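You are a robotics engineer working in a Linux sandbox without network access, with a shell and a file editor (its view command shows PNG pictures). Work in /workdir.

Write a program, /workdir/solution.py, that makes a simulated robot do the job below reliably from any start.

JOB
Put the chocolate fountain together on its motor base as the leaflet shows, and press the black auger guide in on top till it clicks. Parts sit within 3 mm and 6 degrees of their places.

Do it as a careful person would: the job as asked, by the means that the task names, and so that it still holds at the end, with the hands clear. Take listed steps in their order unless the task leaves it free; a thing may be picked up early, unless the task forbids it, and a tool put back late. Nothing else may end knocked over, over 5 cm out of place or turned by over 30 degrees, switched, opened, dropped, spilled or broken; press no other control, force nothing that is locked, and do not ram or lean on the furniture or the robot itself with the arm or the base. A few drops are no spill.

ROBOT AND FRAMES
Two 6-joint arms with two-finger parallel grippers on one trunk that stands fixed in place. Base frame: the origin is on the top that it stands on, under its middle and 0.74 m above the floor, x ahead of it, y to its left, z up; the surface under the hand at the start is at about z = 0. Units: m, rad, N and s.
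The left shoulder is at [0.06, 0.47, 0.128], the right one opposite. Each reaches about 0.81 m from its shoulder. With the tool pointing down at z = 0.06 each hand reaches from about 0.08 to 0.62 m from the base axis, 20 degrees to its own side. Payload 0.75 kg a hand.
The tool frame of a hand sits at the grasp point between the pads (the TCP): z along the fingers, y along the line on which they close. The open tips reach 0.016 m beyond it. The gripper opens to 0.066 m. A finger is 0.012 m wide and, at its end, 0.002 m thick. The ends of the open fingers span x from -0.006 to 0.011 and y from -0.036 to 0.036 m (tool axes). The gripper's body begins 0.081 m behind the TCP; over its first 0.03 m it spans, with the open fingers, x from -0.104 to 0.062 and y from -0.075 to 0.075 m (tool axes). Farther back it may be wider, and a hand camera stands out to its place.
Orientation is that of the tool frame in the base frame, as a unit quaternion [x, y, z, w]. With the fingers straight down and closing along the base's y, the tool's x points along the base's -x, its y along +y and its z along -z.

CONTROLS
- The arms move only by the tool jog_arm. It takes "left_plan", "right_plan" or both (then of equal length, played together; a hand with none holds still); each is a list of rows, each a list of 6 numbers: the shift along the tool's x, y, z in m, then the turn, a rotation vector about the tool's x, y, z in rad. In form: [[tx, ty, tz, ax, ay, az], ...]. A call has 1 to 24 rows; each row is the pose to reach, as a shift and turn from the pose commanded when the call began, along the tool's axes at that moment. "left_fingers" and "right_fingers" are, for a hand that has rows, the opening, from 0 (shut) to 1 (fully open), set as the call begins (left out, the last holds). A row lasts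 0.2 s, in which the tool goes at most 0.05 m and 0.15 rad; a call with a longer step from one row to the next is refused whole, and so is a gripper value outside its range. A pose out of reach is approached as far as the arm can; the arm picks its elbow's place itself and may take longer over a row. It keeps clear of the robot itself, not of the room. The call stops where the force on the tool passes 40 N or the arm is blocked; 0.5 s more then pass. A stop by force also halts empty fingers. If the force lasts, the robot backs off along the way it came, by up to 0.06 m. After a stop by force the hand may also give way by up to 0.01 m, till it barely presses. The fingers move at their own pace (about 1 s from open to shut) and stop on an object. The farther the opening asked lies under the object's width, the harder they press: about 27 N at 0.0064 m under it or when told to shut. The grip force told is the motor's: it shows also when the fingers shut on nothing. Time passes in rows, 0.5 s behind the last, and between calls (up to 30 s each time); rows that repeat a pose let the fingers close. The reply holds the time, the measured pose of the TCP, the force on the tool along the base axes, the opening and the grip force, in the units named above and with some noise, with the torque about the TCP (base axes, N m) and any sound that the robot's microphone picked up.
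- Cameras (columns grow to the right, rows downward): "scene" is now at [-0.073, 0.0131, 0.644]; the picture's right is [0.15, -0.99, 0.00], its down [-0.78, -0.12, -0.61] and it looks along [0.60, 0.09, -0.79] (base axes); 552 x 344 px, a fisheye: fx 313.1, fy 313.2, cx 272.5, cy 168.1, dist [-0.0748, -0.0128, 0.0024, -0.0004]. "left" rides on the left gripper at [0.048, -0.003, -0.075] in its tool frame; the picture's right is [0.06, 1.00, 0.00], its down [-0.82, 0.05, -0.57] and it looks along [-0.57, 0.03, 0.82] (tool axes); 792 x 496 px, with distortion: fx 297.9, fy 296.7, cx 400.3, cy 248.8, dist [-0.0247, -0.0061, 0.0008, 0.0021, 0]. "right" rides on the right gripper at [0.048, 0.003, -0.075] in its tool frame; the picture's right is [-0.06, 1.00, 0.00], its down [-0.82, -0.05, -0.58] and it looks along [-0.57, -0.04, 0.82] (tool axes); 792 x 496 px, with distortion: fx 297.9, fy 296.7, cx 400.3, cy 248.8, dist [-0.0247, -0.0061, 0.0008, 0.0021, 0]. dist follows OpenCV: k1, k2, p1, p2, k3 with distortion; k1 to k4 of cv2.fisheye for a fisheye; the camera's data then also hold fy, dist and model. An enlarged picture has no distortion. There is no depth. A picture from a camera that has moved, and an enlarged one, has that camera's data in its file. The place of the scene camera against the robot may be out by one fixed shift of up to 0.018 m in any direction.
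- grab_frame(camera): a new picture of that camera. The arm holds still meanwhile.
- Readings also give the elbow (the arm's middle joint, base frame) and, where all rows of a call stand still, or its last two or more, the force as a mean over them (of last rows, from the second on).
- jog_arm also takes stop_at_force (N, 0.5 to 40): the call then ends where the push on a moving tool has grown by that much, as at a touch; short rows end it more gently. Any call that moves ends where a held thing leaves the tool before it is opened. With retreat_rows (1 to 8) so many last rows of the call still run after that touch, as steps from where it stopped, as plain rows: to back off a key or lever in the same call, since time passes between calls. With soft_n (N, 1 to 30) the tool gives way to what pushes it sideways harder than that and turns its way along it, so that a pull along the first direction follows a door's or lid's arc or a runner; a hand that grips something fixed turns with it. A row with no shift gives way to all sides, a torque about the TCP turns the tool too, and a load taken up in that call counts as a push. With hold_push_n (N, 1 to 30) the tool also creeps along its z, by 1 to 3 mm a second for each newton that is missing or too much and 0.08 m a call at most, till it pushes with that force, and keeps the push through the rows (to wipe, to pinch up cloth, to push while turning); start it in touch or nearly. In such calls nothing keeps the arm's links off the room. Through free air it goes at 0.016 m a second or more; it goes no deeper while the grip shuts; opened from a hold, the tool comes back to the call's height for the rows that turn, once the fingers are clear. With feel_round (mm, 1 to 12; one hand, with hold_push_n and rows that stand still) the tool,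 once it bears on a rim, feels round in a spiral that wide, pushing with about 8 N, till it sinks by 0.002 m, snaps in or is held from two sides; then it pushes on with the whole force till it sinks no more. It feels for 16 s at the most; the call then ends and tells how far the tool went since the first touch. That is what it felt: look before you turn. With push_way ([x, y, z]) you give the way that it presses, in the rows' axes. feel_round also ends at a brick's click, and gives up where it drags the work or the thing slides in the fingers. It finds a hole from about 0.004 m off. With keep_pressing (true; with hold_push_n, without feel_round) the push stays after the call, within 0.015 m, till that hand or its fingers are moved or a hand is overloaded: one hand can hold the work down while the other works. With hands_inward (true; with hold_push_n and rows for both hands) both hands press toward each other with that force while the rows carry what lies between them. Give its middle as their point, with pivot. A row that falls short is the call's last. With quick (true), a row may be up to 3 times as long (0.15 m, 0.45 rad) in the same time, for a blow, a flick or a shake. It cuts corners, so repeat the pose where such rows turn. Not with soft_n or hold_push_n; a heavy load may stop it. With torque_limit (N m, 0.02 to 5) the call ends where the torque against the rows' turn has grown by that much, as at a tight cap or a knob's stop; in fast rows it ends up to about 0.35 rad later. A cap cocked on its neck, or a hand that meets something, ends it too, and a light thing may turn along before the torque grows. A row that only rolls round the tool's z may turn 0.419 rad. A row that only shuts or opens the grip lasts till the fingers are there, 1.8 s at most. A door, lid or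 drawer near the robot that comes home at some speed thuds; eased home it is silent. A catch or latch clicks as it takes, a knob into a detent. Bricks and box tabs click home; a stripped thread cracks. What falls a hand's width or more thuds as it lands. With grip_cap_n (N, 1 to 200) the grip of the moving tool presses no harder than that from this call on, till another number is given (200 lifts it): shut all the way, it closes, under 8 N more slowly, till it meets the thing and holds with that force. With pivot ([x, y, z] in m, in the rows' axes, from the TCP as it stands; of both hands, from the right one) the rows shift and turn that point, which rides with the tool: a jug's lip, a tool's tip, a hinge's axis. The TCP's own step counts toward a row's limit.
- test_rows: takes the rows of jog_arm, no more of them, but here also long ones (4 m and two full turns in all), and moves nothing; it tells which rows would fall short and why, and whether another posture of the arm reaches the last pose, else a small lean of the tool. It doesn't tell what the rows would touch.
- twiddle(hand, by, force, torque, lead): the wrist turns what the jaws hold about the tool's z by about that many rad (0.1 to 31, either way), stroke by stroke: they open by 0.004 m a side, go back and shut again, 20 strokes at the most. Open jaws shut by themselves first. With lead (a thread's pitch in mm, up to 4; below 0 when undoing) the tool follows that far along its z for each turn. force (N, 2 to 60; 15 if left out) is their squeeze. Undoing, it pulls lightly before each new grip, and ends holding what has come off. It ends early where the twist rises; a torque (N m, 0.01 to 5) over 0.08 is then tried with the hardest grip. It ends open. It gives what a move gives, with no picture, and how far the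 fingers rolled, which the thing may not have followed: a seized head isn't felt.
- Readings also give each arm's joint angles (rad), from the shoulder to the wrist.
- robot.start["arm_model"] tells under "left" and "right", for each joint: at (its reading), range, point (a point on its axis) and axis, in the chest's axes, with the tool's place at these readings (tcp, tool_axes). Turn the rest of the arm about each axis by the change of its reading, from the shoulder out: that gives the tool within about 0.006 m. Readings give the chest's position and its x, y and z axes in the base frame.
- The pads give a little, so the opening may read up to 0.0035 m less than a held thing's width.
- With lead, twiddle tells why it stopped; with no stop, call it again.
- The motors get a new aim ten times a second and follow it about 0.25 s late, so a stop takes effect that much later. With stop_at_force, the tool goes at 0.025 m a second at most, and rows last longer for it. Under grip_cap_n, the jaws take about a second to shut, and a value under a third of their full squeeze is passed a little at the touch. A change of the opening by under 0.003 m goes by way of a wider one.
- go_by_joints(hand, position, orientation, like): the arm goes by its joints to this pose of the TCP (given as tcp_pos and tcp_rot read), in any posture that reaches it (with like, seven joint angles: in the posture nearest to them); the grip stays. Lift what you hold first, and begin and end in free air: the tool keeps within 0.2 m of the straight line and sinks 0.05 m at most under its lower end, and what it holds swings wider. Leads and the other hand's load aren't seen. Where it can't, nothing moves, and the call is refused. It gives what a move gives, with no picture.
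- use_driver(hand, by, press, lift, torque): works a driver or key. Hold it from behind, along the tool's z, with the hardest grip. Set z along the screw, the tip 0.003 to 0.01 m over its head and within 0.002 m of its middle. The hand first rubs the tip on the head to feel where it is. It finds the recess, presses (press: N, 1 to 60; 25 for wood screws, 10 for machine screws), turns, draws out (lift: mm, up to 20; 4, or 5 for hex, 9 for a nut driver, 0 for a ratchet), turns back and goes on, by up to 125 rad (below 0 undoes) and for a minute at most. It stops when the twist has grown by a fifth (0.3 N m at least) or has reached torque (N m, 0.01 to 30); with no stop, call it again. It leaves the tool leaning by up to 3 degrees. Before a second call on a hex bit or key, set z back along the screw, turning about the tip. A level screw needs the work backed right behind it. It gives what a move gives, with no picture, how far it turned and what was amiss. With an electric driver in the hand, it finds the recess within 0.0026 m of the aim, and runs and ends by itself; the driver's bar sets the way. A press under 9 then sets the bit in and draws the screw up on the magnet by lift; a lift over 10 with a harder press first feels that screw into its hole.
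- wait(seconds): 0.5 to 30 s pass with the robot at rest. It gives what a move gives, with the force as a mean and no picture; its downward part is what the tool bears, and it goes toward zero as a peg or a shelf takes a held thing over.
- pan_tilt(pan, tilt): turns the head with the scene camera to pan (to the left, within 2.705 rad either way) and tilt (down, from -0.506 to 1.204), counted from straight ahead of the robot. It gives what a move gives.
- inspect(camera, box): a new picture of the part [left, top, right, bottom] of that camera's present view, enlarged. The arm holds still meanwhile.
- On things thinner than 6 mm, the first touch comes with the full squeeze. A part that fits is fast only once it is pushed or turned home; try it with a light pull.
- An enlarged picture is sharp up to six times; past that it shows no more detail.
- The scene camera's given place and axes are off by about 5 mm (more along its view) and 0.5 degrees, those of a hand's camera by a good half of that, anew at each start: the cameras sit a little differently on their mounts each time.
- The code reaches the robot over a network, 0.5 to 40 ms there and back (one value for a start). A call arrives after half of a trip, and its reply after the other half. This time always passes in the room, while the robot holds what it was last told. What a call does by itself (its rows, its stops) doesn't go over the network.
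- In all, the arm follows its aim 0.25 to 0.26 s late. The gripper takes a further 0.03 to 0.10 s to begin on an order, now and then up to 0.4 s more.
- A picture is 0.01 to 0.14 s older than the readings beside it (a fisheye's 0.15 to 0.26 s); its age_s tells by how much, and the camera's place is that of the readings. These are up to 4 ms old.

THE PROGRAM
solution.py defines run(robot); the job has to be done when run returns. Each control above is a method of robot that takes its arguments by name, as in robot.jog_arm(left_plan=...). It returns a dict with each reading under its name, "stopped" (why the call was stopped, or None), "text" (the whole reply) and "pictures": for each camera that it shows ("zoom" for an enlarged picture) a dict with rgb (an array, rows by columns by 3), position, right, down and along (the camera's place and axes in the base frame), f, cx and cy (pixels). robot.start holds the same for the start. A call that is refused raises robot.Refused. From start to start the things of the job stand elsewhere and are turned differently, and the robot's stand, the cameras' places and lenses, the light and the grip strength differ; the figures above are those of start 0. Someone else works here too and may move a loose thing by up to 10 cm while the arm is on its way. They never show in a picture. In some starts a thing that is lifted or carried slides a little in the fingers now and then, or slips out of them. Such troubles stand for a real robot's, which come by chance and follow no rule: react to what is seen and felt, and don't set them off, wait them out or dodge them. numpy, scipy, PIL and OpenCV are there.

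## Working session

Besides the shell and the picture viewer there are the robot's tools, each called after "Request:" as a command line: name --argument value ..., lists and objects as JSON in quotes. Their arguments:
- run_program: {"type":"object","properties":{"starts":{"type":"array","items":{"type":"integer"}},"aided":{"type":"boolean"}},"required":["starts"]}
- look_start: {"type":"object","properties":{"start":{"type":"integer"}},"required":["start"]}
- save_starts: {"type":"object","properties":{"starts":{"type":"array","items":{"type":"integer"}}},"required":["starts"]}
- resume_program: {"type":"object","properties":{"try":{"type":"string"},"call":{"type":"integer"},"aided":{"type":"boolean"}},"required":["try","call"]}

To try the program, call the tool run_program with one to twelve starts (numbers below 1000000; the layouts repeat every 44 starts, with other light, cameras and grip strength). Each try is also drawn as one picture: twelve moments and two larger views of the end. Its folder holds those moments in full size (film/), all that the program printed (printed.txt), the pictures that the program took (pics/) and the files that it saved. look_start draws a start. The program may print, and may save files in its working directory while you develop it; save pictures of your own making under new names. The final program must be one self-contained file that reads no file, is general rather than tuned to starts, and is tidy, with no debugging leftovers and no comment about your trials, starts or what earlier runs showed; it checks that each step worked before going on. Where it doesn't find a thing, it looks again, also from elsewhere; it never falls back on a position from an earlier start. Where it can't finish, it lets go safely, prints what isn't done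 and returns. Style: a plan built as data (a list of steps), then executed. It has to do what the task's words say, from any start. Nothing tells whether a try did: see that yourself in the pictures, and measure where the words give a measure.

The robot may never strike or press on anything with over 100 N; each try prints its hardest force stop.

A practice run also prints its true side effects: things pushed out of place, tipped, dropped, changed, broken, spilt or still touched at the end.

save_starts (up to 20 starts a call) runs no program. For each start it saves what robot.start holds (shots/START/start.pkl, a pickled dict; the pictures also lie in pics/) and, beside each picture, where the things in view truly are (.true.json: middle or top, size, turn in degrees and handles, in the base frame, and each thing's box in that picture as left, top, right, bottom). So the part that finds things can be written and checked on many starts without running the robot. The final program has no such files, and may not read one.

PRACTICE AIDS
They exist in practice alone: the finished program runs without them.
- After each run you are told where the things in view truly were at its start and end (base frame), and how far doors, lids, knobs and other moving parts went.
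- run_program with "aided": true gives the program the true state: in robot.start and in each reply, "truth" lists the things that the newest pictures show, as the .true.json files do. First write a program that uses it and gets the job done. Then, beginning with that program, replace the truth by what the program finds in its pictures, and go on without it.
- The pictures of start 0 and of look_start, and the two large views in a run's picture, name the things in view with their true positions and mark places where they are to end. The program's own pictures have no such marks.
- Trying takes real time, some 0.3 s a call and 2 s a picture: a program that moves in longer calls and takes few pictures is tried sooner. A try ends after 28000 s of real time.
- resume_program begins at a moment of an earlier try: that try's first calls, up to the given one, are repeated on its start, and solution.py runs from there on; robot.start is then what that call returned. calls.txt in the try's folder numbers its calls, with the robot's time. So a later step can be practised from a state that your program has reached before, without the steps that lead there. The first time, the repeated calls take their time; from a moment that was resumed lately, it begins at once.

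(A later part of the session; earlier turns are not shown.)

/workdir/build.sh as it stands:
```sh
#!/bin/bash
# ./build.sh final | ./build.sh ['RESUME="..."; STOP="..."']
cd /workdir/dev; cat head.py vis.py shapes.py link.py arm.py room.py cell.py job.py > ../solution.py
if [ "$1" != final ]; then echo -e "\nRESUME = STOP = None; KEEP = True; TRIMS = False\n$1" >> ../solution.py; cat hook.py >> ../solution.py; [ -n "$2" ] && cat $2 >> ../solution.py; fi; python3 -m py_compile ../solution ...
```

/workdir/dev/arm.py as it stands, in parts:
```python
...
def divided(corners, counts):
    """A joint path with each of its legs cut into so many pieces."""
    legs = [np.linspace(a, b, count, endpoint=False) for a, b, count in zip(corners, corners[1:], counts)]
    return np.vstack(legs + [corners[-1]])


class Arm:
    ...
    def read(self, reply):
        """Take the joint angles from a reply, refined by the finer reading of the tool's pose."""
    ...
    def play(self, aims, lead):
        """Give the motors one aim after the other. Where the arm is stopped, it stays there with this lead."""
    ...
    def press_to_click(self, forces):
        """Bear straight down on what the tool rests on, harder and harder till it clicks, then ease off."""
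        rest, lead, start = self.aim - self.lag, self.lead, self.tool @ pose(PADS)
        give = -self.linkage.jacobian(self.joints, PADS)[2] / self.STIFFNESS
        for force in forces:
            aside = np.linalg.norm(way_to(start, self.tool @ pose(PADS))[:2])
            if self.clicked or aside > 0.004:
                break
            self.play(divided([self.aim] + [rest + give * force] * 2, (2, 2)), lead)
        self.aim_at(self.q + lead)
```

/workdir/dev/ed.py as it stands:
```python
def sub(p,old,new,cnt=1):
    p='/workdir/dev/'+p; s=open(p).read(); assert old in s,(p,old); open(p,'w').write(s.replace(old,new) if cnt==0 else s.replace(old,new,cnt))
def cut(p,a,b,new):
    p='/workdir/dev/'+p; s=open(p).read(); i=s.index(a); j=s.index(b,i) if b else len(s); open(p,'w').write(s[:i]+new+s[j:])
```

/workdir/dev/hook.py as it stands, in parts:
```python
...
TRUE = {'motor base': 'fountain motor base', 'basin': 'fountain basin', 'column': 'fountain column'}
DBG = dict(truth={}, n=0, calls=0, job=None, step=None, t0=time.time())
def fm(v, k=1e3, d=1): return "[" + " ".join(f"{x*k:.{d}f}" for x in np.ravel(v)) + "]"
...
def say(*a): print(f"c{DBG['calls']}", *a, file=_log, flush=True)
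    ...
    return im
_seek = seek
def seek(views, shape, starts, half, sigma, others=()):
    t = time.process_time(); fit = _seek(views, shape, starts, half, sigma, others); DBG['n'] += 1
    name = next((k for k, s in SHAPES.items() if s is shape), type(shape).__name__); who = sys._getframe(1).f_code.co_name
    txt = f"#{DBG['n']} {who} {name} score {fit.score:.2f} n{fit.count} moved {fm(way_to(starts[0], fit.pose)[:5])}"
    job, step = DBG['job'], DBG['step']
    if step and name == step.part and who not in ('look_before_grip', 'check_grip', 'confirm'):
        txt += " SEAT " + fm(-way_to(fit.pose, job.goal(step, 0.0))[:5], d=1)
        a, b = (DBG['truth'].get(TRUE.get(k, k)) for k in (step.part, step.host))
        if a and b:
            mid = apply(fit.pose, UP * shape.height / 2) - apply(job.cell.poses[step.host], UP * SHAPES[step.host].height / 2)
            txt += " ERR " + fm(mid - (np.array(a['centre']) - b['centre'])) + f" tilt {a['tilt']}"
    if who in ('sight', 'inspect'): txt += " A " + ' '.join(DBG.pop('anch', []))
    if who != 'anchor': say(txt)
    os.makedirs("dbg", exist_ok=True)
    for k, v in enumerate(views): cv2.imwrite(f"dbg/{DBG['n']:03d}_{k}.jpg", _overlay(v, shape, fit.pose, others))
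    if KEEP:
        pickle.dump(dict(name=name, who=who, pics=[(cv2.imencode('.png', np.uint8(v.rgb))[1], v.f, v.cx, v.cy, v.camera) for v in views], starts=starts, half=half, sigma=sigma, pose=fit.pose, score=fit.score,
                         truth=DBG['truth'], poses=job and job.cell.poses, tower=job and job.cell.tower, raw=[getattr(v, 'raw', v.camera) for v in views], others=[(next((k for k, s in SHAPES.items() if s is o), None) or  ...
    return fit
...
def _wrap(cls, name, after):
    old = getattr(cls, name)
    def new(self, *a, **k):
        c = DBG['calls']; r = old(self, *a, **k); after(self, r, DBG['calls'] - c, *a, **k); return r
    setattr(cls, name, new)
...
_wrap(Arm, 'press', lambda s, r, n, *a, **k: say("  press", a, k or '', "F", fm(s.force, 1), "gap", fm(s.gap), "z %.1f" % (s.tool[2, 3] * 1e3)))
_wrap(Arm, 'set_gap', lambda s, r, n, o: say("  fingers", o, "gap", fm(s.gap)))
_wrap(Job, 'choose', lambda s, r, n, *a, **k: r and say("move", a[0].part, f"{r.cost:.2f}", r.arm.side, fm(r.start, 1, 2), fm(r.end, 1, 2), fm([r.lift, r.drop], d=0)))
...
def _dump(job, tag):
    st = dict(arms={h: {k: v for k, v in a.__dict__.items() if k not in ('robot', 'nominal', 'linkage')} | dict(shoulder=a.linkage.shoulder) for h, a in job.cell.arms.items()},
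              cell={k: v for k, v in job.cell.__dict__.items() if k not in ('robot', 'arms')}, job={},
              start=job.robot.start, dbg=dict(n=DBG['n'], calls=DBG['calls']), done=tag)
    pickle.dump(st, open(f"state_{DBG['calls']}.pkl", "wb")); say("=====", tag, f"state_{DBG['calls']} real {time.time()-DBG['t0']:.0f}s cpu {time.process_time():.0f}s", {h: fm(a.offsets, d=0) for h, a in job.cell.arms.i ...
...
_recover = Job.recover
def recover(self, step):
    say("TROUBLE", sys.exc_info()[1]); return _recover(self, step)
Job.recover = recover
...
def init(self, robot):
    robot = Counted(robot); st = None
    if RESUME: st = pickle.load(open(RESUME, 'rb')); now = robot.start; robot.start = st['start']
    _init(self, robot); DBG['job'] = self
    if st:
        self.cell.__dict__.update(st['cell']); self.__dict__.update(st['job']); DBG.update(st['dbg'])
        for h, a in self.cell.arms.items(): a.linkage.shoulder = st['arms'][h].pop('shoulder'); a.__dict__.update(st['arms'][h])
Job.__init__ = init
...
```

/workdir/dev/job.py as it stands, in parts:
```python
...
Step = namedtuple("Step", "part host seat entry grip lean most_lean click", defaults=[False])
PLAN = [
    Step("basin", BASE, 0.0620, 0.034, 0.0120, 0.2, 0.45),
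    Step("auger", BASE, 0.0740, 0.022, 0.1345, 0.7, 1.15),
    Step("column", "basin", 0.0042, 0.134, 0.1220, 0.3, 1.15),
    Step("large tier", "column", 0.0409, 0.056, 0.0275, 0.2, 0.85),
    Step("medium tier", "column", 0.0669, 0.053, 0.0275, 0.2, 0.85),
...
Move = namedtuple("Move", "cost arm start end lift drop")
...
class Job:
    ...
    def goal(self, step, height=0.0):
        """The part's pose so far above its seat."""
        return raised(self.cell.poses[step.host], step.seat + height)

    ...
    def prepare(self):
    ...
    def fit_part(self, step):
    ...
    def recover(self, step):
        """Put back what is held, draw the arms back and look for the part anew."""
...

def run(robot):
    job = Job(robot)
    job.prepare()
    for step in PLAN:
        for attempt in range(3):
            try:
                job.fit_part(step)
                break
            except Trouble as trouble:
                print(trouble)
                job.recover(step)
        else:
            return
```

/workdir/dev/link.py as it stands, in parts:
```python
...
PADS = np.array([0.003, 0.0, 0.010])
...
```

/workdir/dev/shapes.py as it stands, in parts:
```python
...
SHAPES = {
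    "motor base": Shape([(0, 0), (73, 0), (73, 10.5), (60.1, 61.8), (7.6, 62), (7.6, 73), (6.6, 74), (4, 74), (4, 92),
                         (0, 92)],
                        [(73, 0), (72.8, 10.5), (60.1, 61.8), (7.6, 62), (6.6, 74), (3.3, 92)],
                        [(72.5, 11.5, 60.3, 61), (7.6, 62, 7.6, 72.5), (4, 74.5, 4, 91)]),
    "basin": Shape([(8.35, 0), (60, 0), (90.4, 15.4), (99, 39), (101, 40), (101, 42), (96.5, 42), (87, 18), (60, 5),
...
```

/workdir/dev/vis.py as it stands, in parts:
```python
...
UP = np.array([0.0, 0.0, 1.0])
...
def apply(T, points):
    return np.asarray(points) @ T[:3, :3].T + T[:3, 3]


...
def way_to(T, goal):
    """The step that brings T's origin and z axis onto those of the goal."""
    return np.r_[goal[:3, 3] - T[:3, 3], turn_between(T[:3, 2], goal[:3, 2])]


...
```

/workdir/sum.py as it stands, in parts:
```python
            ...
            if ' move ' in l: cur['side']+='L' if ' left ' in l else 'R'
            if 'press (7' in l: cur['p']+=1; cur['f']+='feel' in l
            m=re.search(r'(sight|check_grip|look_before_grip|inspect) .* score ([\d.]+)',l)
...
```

```bash
cd /workdir/dev; python3 - <<'EOF'
exec(open('ed.py').read())
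sub('arm.py','''            self.play(divided([self.aim] + [rest + give * force] * 2, (2, 2)), lead)
''','''            aim = rest + give * force + np.clip(give * force, -self.slack, self.slack)
            self.play(divided([self.aim, aim, aim], (2, 2)), lead)
''')
s=open('hook.py').read()
s=s.replace('''    if step and name == step.part and who not in ('look_before_grip', 'check_grip', 'confirm'):
        txt += " SEAT " + fm(-way_to(fit.pose, job.goal(step, 0.0))[:5], d=1)
        a, b = (DBG['truth'].get(TRUE.get(k, k)) for k in (step.part, step.host))
        if a and b:
            mid = apply(fit.pose, UP * shape.height / 2) - apply(job.cell.poses[step.host], UP * SHAPES[step.host].height / 2)
            txt += " ERR " + fm(mid - (np.array(a['centre']) - b['centre'])) + f" tilt {a['tilt']}"
    if who in ('sight', 'inspect'): txt += " A " + ' '.join(DBG.pop('anch', []))
    if who != 'anchor': say(txt)
''','''    if who == 'inspect': txt += _seat(fit, shape)
    if who not in ('anchor', 'sight'): say(txt)
''')
s=s.replace('''_seek = seek
''','''def _seat(fit, shape):
    job, step = DBG['job'], DBG['step']
    txt = " SEAT " + fm(-way_to(fit.pose, job.goal(step, 0.0))[:5], d=1)
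    a, b = (DBG['truth'].get(TRUE.get(k, k)) for k in (step.part, step.host))
    if a and b:
        mid = apply(fit.pose, UP * shape.height / 2) - apply(job.cell.poses[step.host], UP * SHAPES[step.host].height / 2)
        txt += " ERR " + fm(mid - (np.array(a['centre']) - b['centre'])) + f" tilt {a['tilt']}"
    return txt + " A " + ' '.join(DBG.pop('anch', []))
_blend = blend
def blend(views, shape, T, prior, sigma, others):
    fit = _blend(views, shape, T, prior, sigma, others)
    say(f"#{DBG['n']} {sys._getframe(1).f_code.co_name} {DBG['step'].part} score {fit.score:.2f} n{fit.count} moved {fm(way_to(prior, fit.pose)[:5])} sd {fm(np.sqrt(np.diag(fit.spread))[:3])}" + _seat(fit, shape))
    return fit
_seek = seek
''')
s=s.replace("_wrap(Arm, 'set_gap'","_wrap(Arm, 'play', lambda s, r, n, *a: sys._getframe(2).f_code.co_name == 'press_to_click' and say('  bear F', fm(s.force, 1), 'pads', fm(apply(s.tool, PADS)), 'gap', fm(s.gap)))\n_wrap(Arm, 'set_gap'")
open('hook.py','w').write(s)
sub('../sum.py',"'press (7' in l","re.search(r'press \\([47],',l)") if False else None
s=open('../sum.py').read().replace("if 'press (7' in l","if re.search(r'press \\([47],',l)"); open('../sum.py','w').write(s)
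cut('job.py','def run(robot)',None,'''def run(robot):
    job = Job(robot)
    job.prepare()
    for step in PLAN:
        for attempt in range(4):
            try:
                if attempt:
                    job.recover(step)
                job.fit_part(step)
                break
            except (Trouble, robot.Refused) as trouble:
                print(trouble)
        else:
            return
''')
sub('hook.py','''    say("TROUBLE", sys.exc_info()[1]); return _recover(self, step)''','''    _dump(self, 'recover'); return _recover(self, step)
_print = print
def print(*a): _print(*a); say("TROUBLE", *a)''')
sub('hook.py',"job={},","job=dict(held=job.held and (job.held[0]._asdict(), {k: v.side if k == 'arm' else v for k, v in job.held[1]._asdict().items()}, *job.held[2:])),")
sub('hook.py',"        for h, a in self.cell.arms.items(): a.linkage.shoulder","        if self.held: s, m, *r = self.held; self.held = (Step(**s), Move(**dict(m, arm=self.cell.arms[m['arm']])), *r)\n        for h, a in self.cell.arms.items(): a.linkage.shoulder")
EOF
cd ..; ./build.sh ''
```

```text
(no output)
```

Request:
run_program --starts '[14,11,25,6,10,19,9,12]' --aided true

```text
start 14: the program crashed; ended at 1 s after 1 calls; force stops 0; side effects: none; picture: runs/022_start14/film.png
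truly, at the start (base frame, m): fountain motor base middle [0.344, 0.176, 0.046], turned 5.0 degrees; fountain basin middle [0.385, 0.395, 0.021], turned -87.0 degrees; auger middle [0.209, 0.365, 0.083], turned -107.0 degrees; fountain column middle [0.137, 0.136, 0.074], turned -56.0 degrees; large tier middle [0.347, -0.247, 0.017], turned -71.0 degrees; medium tier middle [0.368, -0.003, 0.017], turned -118.0 degrees; small tier middle [0.103, -0.267, 0.017], turned 3.0 degrees; crown middle [0.125, -0.062, 0.011], turned 77.0 degrees; auger guide middle [0.246, 0.006, 0.017], turned -67.0 degrees; leaflet middle [0.569, 0.06, 0.133], turned -90.0 degrees; auger stand middle [0.209, 0.365, 0.015], turned -107.0 degrees; purple tea tin middle [0.295, -0.39, 0.03], turned -65.0 degrees; green tea tin middle [0.385, -0.39, 0.03], turned -92.0 degrees; red tea tin middle [0.295, -0.475, 0.03], turned -74.0 degrees; yellow tea tin middle [0.385, -0.475, 0.03], turned -101.0 degrees
truly, at the end (base frame, m): fountain motor base middle [0.344, 0.176, 0.046], turned 5.0 degrees; fountain basin middle [0.385, 0.395, 0.021], turned -87.0 degrees; auger middle [0.209, 0.365, 0.083], turned -107.0 degrees; fountain column middle [0.137, 0.136, 0.074], turned -56.0 degrees; large tier middle [0.347, -0.247, 0.017], turned -71.0 degrees; medium tier middle [0.368, -0.003, 0.017], turned -118.0 degrees; small tier middle [0.103, -0.267, 0.017], turned 3.0 degrees; crown middle [0.125, -0.062, 0.011], turned 77.0 degrees; auger guide middle [0.246, 0.006, 0.017], turned -67.0 degrees; leaflet middle [0.569, 0.06, 0.133], turned -90.0 degrees; auger stand middle [0.209, 0.365, 0.015], turned -107.0 degrees; purple tea tin middle [0.295, -0.39, 0.03], turned -65.0 degrees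; green tea tin middle [0.385, -0.39, 0.03], turned -92.0 degrees; red tea tin middle [0.295, -0.475, 0.03], turned -74.0 degrees; yellow tea tin middle [0.385, -0.475, 0.03], turned -101.0 degrees
Traceback (most recent call last):
  File "solution.py", line 1576, in run
    try: _run(robot)
         ~~~~^^^^^^^
  File "solution.py", line 1450, in run
    job.prepare()
    ~~~~~~~~~~~^^
  File "solution.py", line 1573, in <lambda>
    Job.prepare = lambda self: None if RESUME else _prepare(self)
                                                   ~~~~~~~~^^^^^^
  File "solution.py", line 1387, in prepare
    arm.aim_at(arm.q - (0, 0.015, 0.01, 0, 0, 0))
    ~~~~~~~~~~^^^^^^^^^^^^^^^^^^^^^^^^^^^^^^^^^^^
  File "solution.py", line 1528, in aim_at
    b, F, t = self.tool, self.force, DBG.get('last', {}).get('time', 0); _aim_at(self, q); say('  aim_at', sys._getframe(1).f_code.co_name, 'moved', fm(way_to(b, self.tool)[:3]), 'F', fm(F, 1), fm(self.force, 1), 'dt %.1f' % (DBG['last']['time'] - t))
                                                                                           ~~~^^^^^^^^^^^^^^^^^^^^^^^^^^^^^^^^^^^^^^^^^^^^^^^^^^^^^^^^^^^^^^^^^^^^^^^^^^^^^^^^^^^^^^^^^^^^^^^^^^^^^^^^^^^^^^^^^^^^^^^^^^^^^^^^^^^^^^^^^^^^^^^^^^^^^^^^^^^^^
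  File "solution.py", line 1473, in say
    def say(*a): print(f"c{DBG['calls']}", *a, file=_log, flush=True)
                 ~~~~~^^^^^^^^^^^^^^^^^^^^^^^^^^^^^^^^^^^^^^^^^^^^^^^
TypeError: print() got an unexpected keyword argument 'file'

During handling of the above exception, another exception occurred:

Traceback (most recent call last):
  File "solution.py", line 1578, in run
    except Exception: say(' / '.join(l.strip() for l in traceback.format_exc().split('\n') if l.startswith('  File') or not l.startswith(' ')).replace('File "solution.py", ', '')); print('EXC')
                      ~~~^^^^^^^^^^^^^^^^^^^^^^^^^^^^^^^^^^^^^^^^^^^^^^^^^^^^^^^^^^^^^^^^^^^^^^^^^^^^^^^^^^^^^^^^^^^^^^^^^^^^^^^^^^^^^^^^^^^^^^^^^^^^^^^^^^^^^^^^^^^^^^^^^^^^^^^^^^
  File "solution.py", line 1473, in say
    def say(*a): print(f"c{DBG['calls']}", *a, file=_log, flush=True)
                 ~~~~~^^^^^^^^^^^^^^^^^^^^^^^^^^^^^^^^^^^^^^^^^^^^^^^
TypeError: print() got an unexpected keyword argument 'file'

start 11: the program crashed; ended at 1 s after 1 calls; force stops 0; side effects: none; picture: runs/022_start11/film.png
truly, at the start (base frame, m): fountain motor base middle [0.329, 0.114, 0.046], turned -89.0 degrees; fountain basin middle [0.394, 0.386, 0.021], turned -98.0 degrees; auger middle [0.152, 0.309, 0.083], turned -75.0 degrees; fountain column middle [0.462, 0.204, 0.074], turned 148.0 degrees; large tier middle [0.41, -0.195, 0.017], turned 10.0 degrees; medium tier middle [0.359, -0.026, 0.017], turned -86.0 degrees; small tier middle [0.19, -0.284, 0.017], turned -7.0 degrees; crown middle [0.152, -0.057, 0.011], turned 2.0 degrees; auger guide middle [0.222, -0.034, 0.017], turned -57.0 degrees; leaflet middle [0.619, 0.11, 0.133], turned -90.0 degrees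; purple tea tin middle [0.345, -0.34, 0.03], turned -65.0 degrees; auger stand middle [0.152, 0.309, 0.015], turned -75.0 degrees; green tea tin middle [0.435, -0.34, 0.03], turned -92.0 degrees; red tea tin middle [0.345, -0.425, 0.03], turned -74.0 degrees; tea scoop middle [0.245, -0.43, 0.009], turned -90.0 degrees; yellow tea tin middle [0.435, -0.425, 0.03], turned -101.0 degrees
truly, at the end (base frame, m): fountain motor base middle [0.329, 0.114, 0.046], turned -89.0 degrees; fountain basin middle [0.394, 0.386, 0.021], turned -98.0 degrees; auger middle [0.152, 0.309, 0.083], turned -75.0 degrees; fountain column middle [0.462, 0.204, 0.074], turned 148.0 degrees; large tier middle [0.41, -0.195, 0.017], turned 10.0 degrees; medium tier middle [0.359, -0.026, 0.017], turned -86.0 degrees; small tier middle [0.19, -0.284, 0.017], turned -7.0 degrees; crown middle [0.152, -0.057, 0.011], turned 2.0 degrees; auger guide middle [0.222, -0.034, 0.017], turned -57.0 degrees; leaflet middle [0.619, 0.11, 0.133], turned -90.0 degrees; purple tea tin middle [0.345, -0.34, 0.03], turned -65.0 degrees; auger stand middle [0.152, 0.309, 0.015], turned -75.0 degrees; green tea tin middle [0.435, -0.34, 0.03], turned -92.0 degrees; red tea tin middle [0.345, -0.425, 0.03], turned -74.0 degrees; tea scoop middle [0.245, -0.43, 0.009], turned -90.0 degrees; yellow tea tin middle [0.435, -0.425, 0.03], turned -101.0 degrees
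Traceback (most recent call last):
  File "solution.py", line 1576, in run
    try: _run(robot)
         ~~~~^^^^^^^
  File "solution.py", line 1450, in run
    job.prepare()
    ~~~~~~~~~~~^^
  File "solution.py", line 1573, in <lambda>
    Job.prepare = lambda self: None if RESUME else _prepare(self)
                                                   ~~~~~~~~^^^^^^
  File "solution.py", line 1387, in prepare
    arm.aim_at(arm.q - (0, 0.015, 0.01, 0, 0, 0))
    ~~~~~~~~~~^^^^^^^^^^^^^^^^^^^^^^^^^^^^^^^^^^^
  File "solution.py", line 1528, in aim_at
    b, F, t = self.tool, self.force, DBG.get('last', {}).get('time', 0); _aim_at(self, q); say('  aim_at', sys._getframe(1).f_code.co_name, 'moved', fm(way_to(b, self.tool)[:3]), 'F', fm(F, 1), fm(self.force, 1), 'dt %.1f' % (DBG['last']['time'] - t))
                                                                                           ~~~^^^^^^^^^^^^^^^^^^^^^^^^^^^^^^^^^^^^^^^^^^^^^^^^^^^^^^^^^^^^^^^^^^^^^^^^^^^^^^^^^^^^^^^^^^^^^^^^^^^^^^^^^^^^^^^^^^^^^^^^^^^^^^^^^^^^^^^^^^^^^^^^^^^^^^^^^^^^^
  File "solution.py", line 1473, in say
    def say(*a): print(f"c{DBG['calls']}", *a, file=_log, flush=True)
                 ~~~~~^^^^^^^^^^^^^^^^^^^^^^^^^^^^^^^^^^^^^^^^^^^^^^^
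TypeError: print() got an unexpected keyword argument 'file'

During handling of the above exception, another exception occurred:

Traceback (most recent call last):
  File "solution.py", line 1578, in run
    except Exception: say(' / '.join(l.strip() for l in traceback.format_exc().split('\n') if l.startswith('  File') or not l.startswith(' ')).replace('File "solution.py", ', '')); print('EXC')
                      ~~~^^^^^^^^^^^^^^^^^^^^^^^^^^^^^^^^^^^^^^^^^^^^^^^^^^^^^^^^^^^^^^^^^^^^^^^^^^^^^^^^^^^^^^^^^^^^^^^^^^^^^^^^^^^^^^^^^^^^^^^^^^^^^^^^^^^^^^^^^^^^^^^^^^^^^^^^^^
  File "solution.py", line 1473, in say
    def say(*a): print(f"c{DBG['calls']}", *a, file=_log, flush=True)
                 ~~~~~^^^^^^^^^^^^^^^^^^^^^^^^^^^^^^^^^^^^^^^^^^^^^^^
TypeError: print() got an unexpected keyword argument 'file'

start 25: the program crashed; ended at 1 s after 1 calls; force stops 0; side effects: none; picture: runs/022_start25/film.png
truly, at the start (base frame, m): fountain motor base middle [0.238, 0.17, 0.046], turned -174.0 degrees; fountain basin middle [0.386, 0.44, 0.021], turned -176.0 degrees; auger middle [0.216, 0.389, 0.083], turned -94.0 degrees; fountain column middle [0.1, 0.267, 0.074], turned -77.0 degrees; large tier middle [0.434, -0.196, 0.017], turned 89.0 degrees; medium tier middle [0.379, -0.029, 0.017], turned -93.0 degrees; small tier middle [0.212, -0.15, 0.017], turned -56.0 degrees; crown middle [0.433, 0.107, 0.011], turned -119.0 degrees; auger guide middle [0.357, 0.081, 0.017], turned -167.0 degrees; auger stand middle [0.216, 0.389, 0.015], turned -94.0 degrees; leaflet middle [0.619, 0.11, 0.133], turned -90.0 degrees; purple tea tin middle [0.345, -0.34, 0.03], turned -65.0 degrees; green tea tin middle [0.435, -0.34, 0.03], turned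 -92.0 degrees
truly, at the end (base frame, m): fountain motor base middle [0.238, 0.17, 0.046], turned -174.0 degrees; fountain basin middle [0.386, 0.44, 0.021], turned -176.0 degrees; auger middle [0.216, 0.389, 0.083], turned -94.0 degrees; fountain column middle [0.1, 0.267, 0.074], turned -77.0 degrees; large tier middle [0.434, -0.196, 0.017], turned 89.0 degrees; medium tier middle [0.379, -0.029, 0.017], turned -93.0 degrees; small tier middle [0.212, -0.15, 0.017], turned -56.0 degrees; crown middle [0.433, 0.107, 0.011], turned -119.0 degrees; auger guide middle [0.357, 0.081, 0.017], turned -167.0 degrees; auger stand middle [0.216, 0.389, 0.015], turned -94.0 degrees; leaflet middle [0.619, 0.11, 0.133], turned -90.0 degrees; purple tea tin middle [0.345, -0.34, 0.03], turned -65.0 degrees; green tea tin middle [0.435, -0.34, 0.03], turned -92.0 degrees
Traceback (most recent call last):
  File "solution.py", line 1576, in run
    try: _run(robot)
         ~~~~^^^^^^^
  File "solution.py", line 1450, in run
    job.prepare()
    ~~~~~~~~~~~^^
  File "solution.py", line 1573, in <lambda>
    Job.prepare = lambda self: None if RESUME else _prepare(self)
                                                   ~~~~~~~~^^^^^^
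  File "solution.py", line 1387, in prepare
    arm.aim_at(arm.q - (0, 0.015, 0.01, 0, 0, 0))
    ~~~~~~~~~~^^^^^^^^^^^^^^^^^^^^^^^^^^^^^^^^^^^
  File "solution.py", line 1528, in aim_at
    b, F, t = self.tool, self.force, DBG.get('last', {}).get('time', 0); _aim_at(self, q); say('  aim_at', sys._getframe(1).f_code.co_name, 'moved', fm(way_to(b, self.tool)[:3]), 'F', fm(F, 1), fm(self.force, 1), 'dt %.1f' % (DBG['last']['time'] - t))
                                                                                           ~~~^^^^^^^^^^^^^^^^^^^^^^^^^^^^^^^^^^^^^^^^^^^^^^^^^^^^^^^^^^^^^^^^^^^^^^^^^^^^^^^^^^^^^^^^^^^^^^^^^^^^^^^^^^^^^^^^^^^^^^^^^^^^^^^^^^^^^^^^^^^^^^^^^^^^^^^^^^^^^
  File "solution.py", line 1473, in say
    def say(*a): print(f"c{DBG['calls']}", *a, file=_log, flush=True)
                 ~~~~~^^^^^^^^^^^^^^^^^^^^^^^^^^^^^^^^^^^^^^^^^^^^^^^
TypeError: print() got an unexpected keyword argument 'file'

During handling of the above exception, another exception occurred:

Traceback (most recent call last):
  File "solution.py", line 1578, in run
    except Exception: say(' / '.join(l.strip() for l in traceback.format_exc().split('\n') if l.startswith('  File') or not l.startswith(' ')).replace('File "solution.py", ', '')); print('EXC')
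                      ~~~^^^^^^^^^^^^^^^^^^^^^^^^^^^^^^^^^^^^^^^^^^^^^^^^^^^^^^^^^^^^^^^^^^^^^^^^^^^^^^^^^^^^^^^^^^^^^^^^^^^^^^^^^^^^^^^^^^^^^^^^^^^^^^^^^^^^^^^^^^^^^^^^^^^^^^^^^^
  File "solution.py", line 1473, in say
    def say(*a): print(f"c{DBG['calls']}", *a, file=_log, flush=True)
                 ~~~~~^^^^^^^^^^^^^^^^^^^^^^^^^^^^^^^^^^^^^^^^^^^^^^^
TypeError: print() got an unexpected keyword argument 'file'

start 6: the program crashed; ended at 1 s after 1 calls; force stops 0; side effects: none; picture: runs/022_start6/film.png
truly, at the start (base frame, m): fountain motor base middle [0.21, 0.09, 0.046], turned 107.0 degrees; fountain basin middle [0.344, 0.31, 0.021], turned -85.0 degrees; auger middle [0.132, 0.34, 0.083], turned -82.0 degrees; fountain column middle [0.04, 0.215, 0.074], turned 64.0 degrees; large tier middle [0.374, -0.194, 0.017], turned -3.0 degrees; medium tier middle [0.388, -0.035, 0.017], turned -97.0 degrees; small tier middle [0.042, -0.127, 0.017], turned 19.0 degrees; crown middle [0.212, -0.099, 0.011], turned -73.0 degrees; auger guide middle [0.186, 0.246, 0.017], turned -85.0 degrees; leaflet middle [0.567, 0.111, 0.133], turned -90.0 degrees; auger stand middle [0.132, 0.34, 0.015], turned -82.0 degrees; purple tea tin middle [0.295, -0.34, 0.03], turned -65.0 degrees; green tea tin middle [0.385, -0.34, 0.03], turned -92.0 degrees; red tea tin middle [0.295, -0.425, 0.03], turned -74.0 degrees
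truly, at the end (base frame, m): fountain motor base middle [0.21, 0.09, 0.046], turned 107.0 degrees; fountain basin middle [0.344, 0.31, 0.021], turned -85.0 degrees; auger middle [0.132, 0.34, 0.083], turned -82.0 degrees; fountain column middle [0.04, 0.215, 0.074], turned 64.0 degrees; large tier middle [0.374, -0.194, 0.017], turned -3.0 degrees; medium tier middle [0.388, -0.035, 0.017], turned -97.0 degrees; small tier middle [0.042, -0.127, 0.017], turned 19.0 degrees; crown middle [0.212, -0.099, 0.011], turned -73.0 degrees; auger guide middle [0.186, 0.246, 0.017], turned -85.0 degrees; leaflet middle [0.567, 0.111, 0.133], turned -90.0 degrees; auger stand middle [0.132, 0.34, 0.015], turned -82.0 degrees; purple tea tin middle [0.295, -0.34, 0.03], turned -65.0 degrees; green tea tin middle [0.385, -0.34, 0.03], turned -92.0 degrees; red tea tin middle [0.295, -0.425, 0.03], turned -74.0 degrees
Traceback (most recent call last):
  File "solution.py", line 1576, in run
    try: _run(robot)
         ~~~~^^^^^^^
  File "solution.py", line 1450, in run
    job.prepare()
    ~~~~~~~~~~~^^
  File "solution.py", line 1573, in <lambda>
    Job.prepare = lambda self: None if RESUME else _prepare(self)
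                                                   ~~~~~~~~^^^^^^
  File "solution.py", line 1387, in prepare
    arm.aim_at(arm.q - (0, 0.015, 0.01, 0, 0, 0))
    ~~~~~~~~~~^^^^^^^^^^^^^^^^^^^^^^^^^^^^^^^^^^^
  File "solution.py", line 1528, in aim_at
    b, F, t = self.tool, self.force, DBG.get('last', {}).get('time', 0); _aim_at(self, q); say('  aim_at', sys._getframe(1).f_code.co_name, 'moved', fm(way_to(b, self.tool)[:3]), 'F', fm(F, 1), fm(self.force, 1), 'dt %.1f' % (DBG['last']['time'] - t))
                                                                                           ~~~^^^^^^^^^^^^^^^^^^^^^^^^^^^^^^^^^^^^^^^^^^^^^^^^^^^^^^^^^^^^^^^^^^^^^^^^^^^^^^^^^^^^^^^^^^^^^^^^^^^^^^^^^^^^^^^^^^^^^^^^^^^^^^^^^^^^^^^^^^^^^^^^^^^^^^^^^^^^^
  File "solution.py", line 1473, in say
    def say(*a): print(f"c{DBG['calls']}", *a, file=_log, flush=True)
                 ~~~~~^^^^^^^^^^^^^^^^^^^^^^^^^^^^^^^^^^^^^^^^^^^^^^^
TypeError: print() got an unexpected keyword argument 'file'

During handling of the above exception, another exception occurred:

Traceback (most recent call last):
  File "solution.py", line 1578, in run
    except Exception: say(' / '.join(l.strip() for l in traceback.format_exc().split('\n') if l.startswith('  File') or not l.startswith(' ')).replace('File "solution.py", ', '')); print('EXC')
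                      ~~~^^^^^^^^^^^^^^^^^^^^^^^^^^^^^^^^^^^^^^^^^^^^^^^^^^^^^^^^^^^^^^^^^^^^^^^^^^^^^^^^^^^^^^^^^^^^^^^^^^^^^^^^^^^^^^^^^^^^^^^^^^^^^^^^^^^^^^^^^^^^^^^^^^^^^^^^^^
  File "solution.py", line 1473, in say
    def say(*a): print(f"c{DBG['calls']}", *a, file=_log, flush=True)
                 ~~~~~^^^^^^^^^^^^^^^^^^^^^^^^^^^^^^^^^^^^^^^^^^^^^^^
TypeError: print() got an unexpected keyword argument 'file'

start 10: the program crashed; ended at 1 s after 1 calls; force stops 0; side effects: none; picture: runs/022_start10/film.png
truly, at the start (base frame, m): fountain motor base middle [0.274, 0.168, 0.046], turned 104.0 degrees; fountain basin middle [0.333, 0.434, 0.021], turned -3.0 degrees; auger middle [0.155, 0.361, 0.083], turned -111.0 degrees; fountain column middle [0.062, 0.303, 0.074], turned 54.0 degrees; large tier middle [0.366, -0.239, 0.017], turned -170.0 degrees; medium tier middle [0.363, -0.015, 0.017], turned -95.0 degrees; small tier middle [0.167, -0.264, 0.017], turned -115.0 degrees; crown middle [0.213, 0.017, 0.011], turned -166.0 degrees; auger guide middle [0.133, 0.163, 0.017], turned 94.0 degrees; leaflet middle [0.569, 0.06, 0.133], turned -90.0 degrees; auger stand middle [0.155, 0.361, 0.015], turned -111.0 degrees; green tea tin middle [0.385, -0.39, 0.03], turned -92.0 degrees; purple tea tin middle [0.295, -0.39, 0.03], turned -65.0 degrees
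truly, at the end (base frame, m): fountain motor base middle [0.274, 0.168, 0.046], turned 104.0 degrees; fountain basin middle [0.333, 0.434, 0.021], turned -3.0 degrees; auger middle [0.155, 0.361, 0.083], turned -111.0 degrees; fountain column middle [0.062, 0.303, 0.074], turned 54.0 degrees; large tier middle [0.366, -0.239, 0.017], turned -170.0 degrees; medium tier middle [0.363, -0.015, 0.017], turned -95.0 degrees; small tier middle [0.167, -0.264, 0.017], turned -115.0 degrees; crown middle [0.213, 0.017, 0.011], turned -166.0 degrees; auger guide middle [0.133, 0.163, 0.017], turned 94.0 degrees; leaflet middle [0.569, 0.06, 0.133], turned -90.0 degrees; auger stand middle [0.155, 0.361, 0.015], turned -111.0 degrees; green tea tin middle [0.385, -0.39, 0.03], turned -92.0 degrees; purple tea tin middle [0.295, -0.39, 0.03], turned -65.0 degrees
Traceback (most recent call last):
  File "solution.py", line 1576, in run
    try: _run(robot)
         ~~~~^^^^^^^
  File "solution.py", line 1450, in run
    job.prepare()
    ~~~~~~~~~~~^^
  File "solution.py", line 1573, in <lambda>
    Job.prepare = lambda self: None if RESUME else _prepare(self)
                                                   ~~~~~~~~^^^^^^
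  File "solution.py", line 1387, in prepare
    arm.aim_at(arm.q - (0, 0.015, 0.01, 0, 0, 0))
    ~~~~~~~~~~^^^^^^^^^^^^^^^^^^^^^^^^^^^^^^^^^^^
  File "solution.py", line 1528, in aim_at
    b, F, t = self.tool, self.force, DBG.get('last', {}).get('time', 0); _aim_at(self, q); say('  aim_at', sys._getframe(1).f_code.co_name, 'moved', fm(way_to(b, self.tool)[:3]), 'F', fm(F, 1), fm(self.force, 1), 'dt %.1f' % (DBG['last']['time'] - t))
                                                                                           ~~~^^^^^^^^^^^^^^^^^^^^^^^^^^^^^^^^^^^^^^^^^^^^^^^^^^^^^^^^^^^^^^^^^^^^^^^^^^^^^^^^^^^^^^^^^^^^^^^^^^^^^^^^^^^^^^^^^^^^^^^^^^^^^^^^^^^^^^^^^^^^^^^^^^^^^^^^^^^^^
  File "solution.py", line 1473, in say
    def say(*a): print(f"c{DBG['calls']}", *a, file=_log, flush=True)
                 ~~~~~^^^^^^^^^^^^^^^^^^^^^^^^^^^^^^^^^^^^^^^^^^^^^^^
TypeError: print() got an unexpected keyword argument 'file'

During handling of the above exception, another exception occurred:

Traceback (most recent call last):
  File "solution.py", line 1578, in run
    except Exception: say(' / '.join(l.strip() for l in traceback.format_exc().split('\n') if l.startswith('  File') or not l.startswith(' ')).replace('File "solution.py", ', '')); print('EXC')
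                      ~~~^^^^^^^^^^^^^^^^^^^^^^^^^^^^^^^^^^^^^^^^^^^^^^^^^^^^^^^^^^^^^^^^^^^^^^^^^^^^^^^^^^^^^^^^^^^^^^^^^^^^^^^^^^^^^^^^^^^^^^^^^^^^^^^^^^^^^^^^^^^^^^^^^^^^^^^^^^
  File "solution.py", line 1473, in say
    def say(*a): print(f"c{DBG['calls']}", *a, file=_log, flush=True)
                 ~~~~~^^^^^^^^^^^^^^^^^^^^^^^^^^^^^^^^^^^^^^^^^^^^^^^
TypeError: print() got an unexpected keyword argument 'file'

start 19: the program crashed; ended at 1 s after 1 calls; force stops 0; side effects: none; picture: runs/022_start19/film.png
truly, at the start (base frame, m): fountain motor base middle [0.3, 0.08, 0.046], turned -76.0 degrees; fountain basin middle [0.337, 0.335, 0.021], turned -95.0 degrees; auger middle [0.153, 0.289, 0.083], turned -106.0 degrees; fountain column middle [0.048, 0.331, 0.074], turned 13.0 degrees; large tier middle [0.42, -0.247, 0.017], turned -95.0 degrees; medium tier middle [0.365, -0.085, 0.017], turned -88.0 degrees; small tier middle [0.236, -0.237, 0.017], turned 9.0 degrees; crown middle [0.233, -0.064, 0.011], turned -99.0 degrees; auger guide middle [0.157, -0.025, 0.017], turned -28.0 degrees; yellow tea tin middle [0.385, -0.475, 0.03], turned -101.0 degrees; green tea tin middle [0.385, -0.39, 0.03], turned -92.0 degrees; black tea tin middle [0.385, -0.56, 0.03], turned -110.0 degrees; red tea tin middle [0.295, -0.475, 0.03], turned -74.0 degrees; purple tea tin middle [0.295, -0.39, 0.03], turned -65.0 degrees; blue tea tin middle [0.295, -0.56, 0.03], turned -83.0 degrees; leaflet middle [0.569, 0.06, 0.133], turned -90.0 degrees
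truly, at the end (base frame, m): fountain motor base middle [0.3, 0.08, 0.046], turned -76.0 degrees; fountain basin middle [0.337, 0.335, 0.021], turned -95.0 degrees; auger middle [0.153, 0.289, 0.083], turned -106.0 degrees; fountain column middle [0.048, 0.331, 0.074], turned 13.0 degrees; large tier middle [0.42, -0.247, 0.017], turned -95.0 degrees; medium tier middle [0.365, -0.085, 0.017], turned -88.0 degrees; small tier middle [0.236, -0.237, 0.017], turned 9.0 degrees; crown middle [0.233, -0.064, 0.011], turned -99.0 degrees; auger guide middle [0.157, -0.025, 0.017], turned -28.0 degrees; yellow tea tin middle [0.385, -0.475, 0.03], turned -101.0 degrees; green tea tin middle [0.385, -0.39, 0.03], turned -92.0 degrees; black tea tin middle [0.385, -0.56, 0.03], turned -110.0 degrees; red tea tin middle [0.295, -0.475, 0.03], turned -74.0 degrees; purple tea tin middle [0.295, -0.39, 0.03], turned -65.0 degrees; blue tea tin middle [0.295, -0.56, 0.03], turned -83.0 degrees; leaflet middle [0.569, 0.06, 0.133], turned -90.0 degrees
Traceback (most recent call last):
  File "solution.py", line 1576, in run
    try: _run(robot)
         ~~~~^^^^^^^
  File "solution.py", line 1450, in run
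    job.prepare()
    ~~~~~~~~~~~^^
  File "solution.py", line 1573, in <lambda>
    Job.prepare = lambda self: None if RESUME else _prepare(self)
                                                   ~~~~~~~~^^^^^^
  File "solution.py", line 1387, in prepare
    arm.aim_at(arm.q - (0, 0.015, 0.01, 0, 0, 0))
    ~~~~~~~~~~^^^^^^^^^^^^^^^^^^^^^^^^^^^^^^^^^^^
  File "solution.py", line 1528, in aim_at
    b, F, t = self.tool, self.force, DBG.get('last', {}).get('time', 0); _aim_at(self, q); say('  aim_at', sys._getframe(1).f_code.co_name, 'moved', fm(way_to(b, self.tool)[:3]), 'F', fm(F, 1), fm(self.force, 1), 'dt %.1f' % (DBG['last']['time'] - t))
                                                                                           ~~~^^^^^^^^^^^^^^^^^^^^^^^^^^^^^^^^^^^^^^^^^^^^^^^^^^^^^^^^^^^^^^^^^^^^^^^^^^^^^^^^^^^^^^^^^^^^^^^^^^^^^^^^^^^^^^^^^^^^^^^^^^^^^^^^^^^^^^^^^^^^^^^^^^^^^^^^^^^^^
  File "solution.py", line 1473, in say
    def say(*a): print(f"c{DBG['calls']}", *a, file=_log, flush=True)
                 ~~~~~^^^^^^^^^^^^^^^^^^^^^^^^^^^^^^^^^^^^^^^^^^^^^^^
TypeError: print() got an unexpected keyword argument 'file'

During handling of the above exception, another exception occurred:

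Traceback (most recent call last):
  File "solution.py", line 1578, in run
    except Exception: say(' / '.join(l.strip() for l in traceback.format_exc().split('\n') if l.startswith('  File') or not l.startswith(' ')).replace('File "solution.py", ', '')); print('EXC')
                      ~~~^^^^^^^^^^^^^^^^^^^^^^^^^^^^^^^^^^^^^^^^^^^^^^^^^^^^^^^^^^^^^^^^^^^^^^^^^^^^^^^^^^^^^^^^^^^^^^^^^^^^^^^^^^^^^^^^^^^^^^^^^^^^^^^^^^^^^^^^^^^^^^^^^^^^^^^^^^
  File "solution.py", line 1473, in say
    def say(*a): print(f"c{DBG['calls']}", *a, file=_log, flush=True)
                 ~~~~~^^^^^^^^^^^^^^^^^^^^^^^^^^^^^^^^^^^^^^^^^^^^^^^
TypeError: print() got an unexpected keyword argument 'file'

start 9: the program crashed; ended at 1 s after 1 calls; force stops 0; side effects: none; picture: runs/022_start9/film.png
truly, at the start (base frame, m): fountain motor base middle [0.168, 0.032, 0.046], turned -96.0 degrees; fountain basin middle [0.348, 0.282, 0.021], turned -91.0 degrees; auger middle [0.126, 0.325, 0.083], turned -60.0 degrees; fountain column middle [0.175, 0.203, 0.074], turned -7.0 degrees; large tier middle [0.457, -0.244, 0.017], turned 178.0 degrees; medium tier middle [0.373, 0.016, 0.017], turned -104.0 degrees; small tier middle [0.101, -0.153, 0.017], turned 99.0 degrees; crown middle [0.265, -0.182, 0.011], turned 152.0 degrees; auger guide middle [0.389, 0.135, 0.017], turned 74.0 degrees; leaflet middle [0.569, 0.06, 0.133], turned -90.0 degrees; auger stand middle [0.126, 0.325, 0.015], turned -60.0 degrees; purple tea tin middle [0.295, -0.39, 0.03], turned -65.0 degrees; green tea tin middle [0.385, -0.39, 0.03], turned -92.0 degrees
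truly, at the end (base frame, m): fountain motor base middle [0.168, 0.032, 0.046], turned -96.0 degrees; fountain basin middle [0.348, 0.282, 0.021], turned -91.0 degrees; auger middle [0.126, 0.325, 0.083], turned -60.0 degrees; fountain column middle [0.175, 0.203, 0.074], turned -7.0 degrees; large tier middle [0.457, -0.244, 0.017], turned 178.0 degrees; medium tier middle [0.373, 0.016, 0.017], turned -104.0 degrees; small tier middle [0.101, -0.153, 0.017], turned 99.0 degrees; crown middle [0.265, -0.182, 0.011], turned 152.0 degrees; auger guide middle [0.389, 0.135, 0.017], turned 74.0 degrees; leaflet middle [0.569, 0.06, 0.133], turned -90.0 degrees; auger stand middle [0.126, 0.325, 0.015], turned -60.0 degrees; purple tea tin middle [0.295, -0.39, 0.03], turned -65.0 degrees; green tea tin middle [0.385, -0.39, 0.03], turned -92.0 degrees
Traceback (most recent call last):
  File "solution.py", line 1576, in run
    try: _run(robot)
         ~~~~^^^^^^^
  File "solution.py", line 1450, in run
    job.prepare()
    ~~~~~~~~~~~^^
  File "solution.py", line 1573, in <lambda>
    Job.prepare = lambda self: None if RESUME else _prepare(self)
                                                   ~~~~~~~~^^^^^^
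  File "solution.py", line 1387, in prepare
    arm.aim_at(arm.q - (0, 0.015, 0.01, 0, 0, 0))
    ~~~~~~~~~~^^^^^^^^^^^^^^^^^^^^^^^^^^^^^^^^^^^
  File "solution.py", line 1528, in aim_at
    b, F, t = self.tool, self.force, DBG.get('last', {}).get('time', 0); _aim_at(self, q); say('  aim_at', sys._getframe(1).f_code.co_name, 'moved', fm(way_to(b, self.tool)[:3]), 'F', fm(F, 1), fm(self.force, 1), 'dt %.1f' % (DBG['last']['time'] - t))
                                                                                           ~~~^^^^^^^^^^^^^^^^^^^^^^^^^^^^^^^^^^^^^^^^^^^^^^^^^^^^^^^^^^^^^^^^^^^^^^^^^^^^^^^^^^^^^^^^^^^^^^^^^^^^^^^^^^^^^^^^^^^^^^^^^^^^^^^^^^^^^^^^^^^^^^^^^^^^^^^^^^^^^
  File "solution.py", line 1473, in say
    def say(*a): print(f"c{DBG['calls']}", *a, file=_log, flush=True)
                 ~~~~~^^^^^^^^^^^^^^^^^^^^^^^^^^^^^^^^^^^^^^^^^^^^^^^
TypeError: print() got an unexpected keyword argument 'file'

During handling of the above exception, another exception occurred:

Traceback (most recent call last):
  File "solution.py", line 1578, in run
    except Exception: say(' / '.join(l.strip() for l in traceback.format_exc().split('\n') if l.startswith('  File') or not l.startswith(' ')).replace('File "solution.py", ', '')); print('EXC')
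                      ~~~^^^^^^^^^^^^^^^^^^^^^^^^^^^^^^^^^^^^^^^^^^^^^^^^^^^^^^^^^^^^^^^^^^^^^^^^^^^^^^^^^^^^^^^^^^^^^^^^^^^^^^^^^^^^^^^^^^^^^^^^^^^^^^^^^^^^^^^^^^^^^^^^^^^^^^^^^^
  File "solution.py", line 1473, in say
    def say(*a): print(f"c{DBG['calls']}", *a, file=_log, flush=True)
                 ~~~~~^^^^^^^^^^^^^^^^^^^^^^^^^^^^^^^^^^^^^^^^^^^^^^^
TypeError: print() got an unexpected keyword argument 'file'

start 12: the program crashed; ended at 1 s after 1 calls; force stops 0; side effects: none; picture: runs/022_start12/film.png
truly, at the start (base frame, m): fountain motor base middle [0.233, -0.016, 0.046], turned -10.0 degrees; fountain basin middle [0.403, 0.274, 0.021], turned -89.0 degrees; auger middle [0.182, 0.271, 0.083], turned -63.0 degrees; fountain column middle [0.375, 0.006, 0.074], turned -159.0 degrees; large tier middle [0.442, -0.31, 0.017], turned -87.0 degrees; medium tier middle [0.421, -0.145, 0.017], turned -90.0 degrees; small tier middle [0.3, -0.275, 0.017], turned -80.0 degrees; crown middle [0.124, -0.199, 0.011], turned -11.0 degrees; auger guide middle [0.374, 0.094, 0.017], turned -153.0 degrees; leaflet middle [0.619, 0.01, 0.133], turned -90.0 degrees; auger stand middle [0.182, 0.271, 0.015], turned -63.0 degrees; purple tea tin middle [0.345, -0.44, 0.03], turned -65.0 degrees; green tea tin middle [0.435, -0.44, 0.03], turned -92.0 degrees; red tea tin middle [0.345, -0.525, 0.03], turned -74.0 degrees; tea scoop middle [0.245, -0.53, 0.009], turned -90.0 degrees; yellow tea tin middle [0.435, -0.525, 0.03], turned -101.0 degrees
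truly, at the end (base frame, m): fountain motor base middle [0.233, -0.016, 0.046], turned -10.0 degrees; fountain basin middle [0.403, 0.274, 0.021], turned -89.0 degrees; auger middle [0.182, 0.271, 0.083], turned -63.0 degrees; fountain column middle [0.375, 0.006, 0.074], turned -159.0 degrees; large tier middle [0.442, -0.31, 0.017], turned -87.0 degrees; medium tier middle [0.421, -0.145, 0.017], turned -90.0 degrees; small tier middle [0.3, -0.275, 0.017], turned -80.0 degrees; crown middle [0.124, -0.199, 0.011], turned -11.0 degrees; auger guide middle [0.374, 0.094, 0.017], turned -153.0 degrees; leaflet middle [0.619, 0.01, 0.133], turned -90.0 degrees; auger stand middle [0.182, 0.271, 0.015], turned -63.0 degrees; purple tea tin middle [0.345, -0.44, 0.03], turned -65.0 degrees; green tea tin middle [0.435, -0.44, 0.03], turned -92.0 degrees; red tea tin middle [0.345, -0.525, 0.03], turned -74.0 degrees; tea scoop middle [0.245, -0.53, 0.009], turned -90.0 degrees; yellow tea tin middle [0.435, -0.525, 0.03], turned -101.0 degrees
Traceback (most recent call last):
  File "solution.py", line 1576, in run
    try: _run(robot)
         ~~~~^^^^^^^
  File "solution.py", line 1450, in run
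    job.prepare()
    ~~~~~~~~~~~^^
  File "solution.py", line 1573, in <lambda>
    Job.prepare = lambda self: None if RESUME else _prepare(self)
                                                   ~~~~~~~~^^^^^^
  File "solution.py", line 1387, in prepare
    arm.aim_at(arm.q - (0, 0.015, 0.01, 0, 0, 0))
    ~~~~~~~~~~^^^^^^^^^^^^^^^^^^^^^^^^^^^^^^^^^^^
  File "solution.py", line 1528, in aim_at
    b, F, t = self.tool, self.force, DBG.get('last', {}).get('time', 0); _aim_at(self, q); say('  aim_at', sys._getframe(1).f_code.co_name, 'moved', fm(way_to(b, self.tool)[:3]), 'F', fm(F, 1), fm(self.force, 1), 'dt %.1f' % (DBG['last']['time'] - t))
                                                                                           ~~~^^^^^^^^^^^^^^^^^^^^^^^^^^^^^^^^^^^^^^^^^^^^^^^^^^^^^^^^^^^^^^^^^^^^^^^^^^^^^^^^^^^^^^^^^^^^^^^^^^^^^^^^^^^^^^^^^^^^^^^^^^^^^^^^^^^^^^^^^^^^^^^^^^^^^^^^^^^^^
  File "solution.py", line 1473, in say
    def say(*a): print(f"c{DBG['calls']}", *a, file=_log, flush=True)
                 ~~~~~^^^^^^^^^^^^^^^^^^^^^^^^^^^^^^^^^^^^^^^^^^^^^^^
TypeError: print() got an unexpected keyword argument 'file'

During handling of the above exception, another exception occurred:

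Traceback (most recent call last):
  File "solution.py", line 1578, in run
    except Exception: say(' / '.join(l.strip() for l in traceback.format_exc().split('\n') if l.startswith('  File') or not l.startswith(' ')).replace('File "solution.py", ', '')); print('EXC')
                      ~~~^^^^^^^^^^^^^^^^^^^^^^^^^^^^^^^^^^^^^^^^^^^^^^^^^^^^^^^^^^^^^^^^^^^^^^^^^^^^^^^^^^^^^^^^^^^^^^^^^^^^^^^^^^^^^^^^^^^^^^^^^^^^^^^^^^^^^^^^^^^^^^^^^^^^^^^^^^
  File "solution.py", line 1473, in say
    def say(*a): print(f"c{DBG['calls']}", *a, file=_log, flush=True)
                 ~~~~~^^^^^^^^^^^^^^^^^^^^^^^^^^^^^^^^^^^^^^^^^^^^^^^
TypeError: print() got an unexpected keyword argument 'file'
```

```bash
cd /workdir; ./sum.py 022 | cut -c1-260
```

```text
022_start10 
022_start11 
022_start12 
022_start14 
022_start19 
022_start25 
022_start6 
022_start9 
```

```bash
cd /workdir; rm -rf runs/022_*/film; sed -i "s/def say(\*a): print(f/_print = print\ndef say(*a): _print(f/" dev/hook.py; python3 - <<'EOF'
p='/workdir/dev/hook.py'; s=open(p).read()
s=s.replace("_print = print\ndef print(*a)","def print(*a)")
open(p,'w').write(s)
EOF
./build.sh 'STOP="auger"'; python3 -m pyflakes solution.py 2>&1 | head -5
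```

```text
python3.13: No module named pyflakes
```

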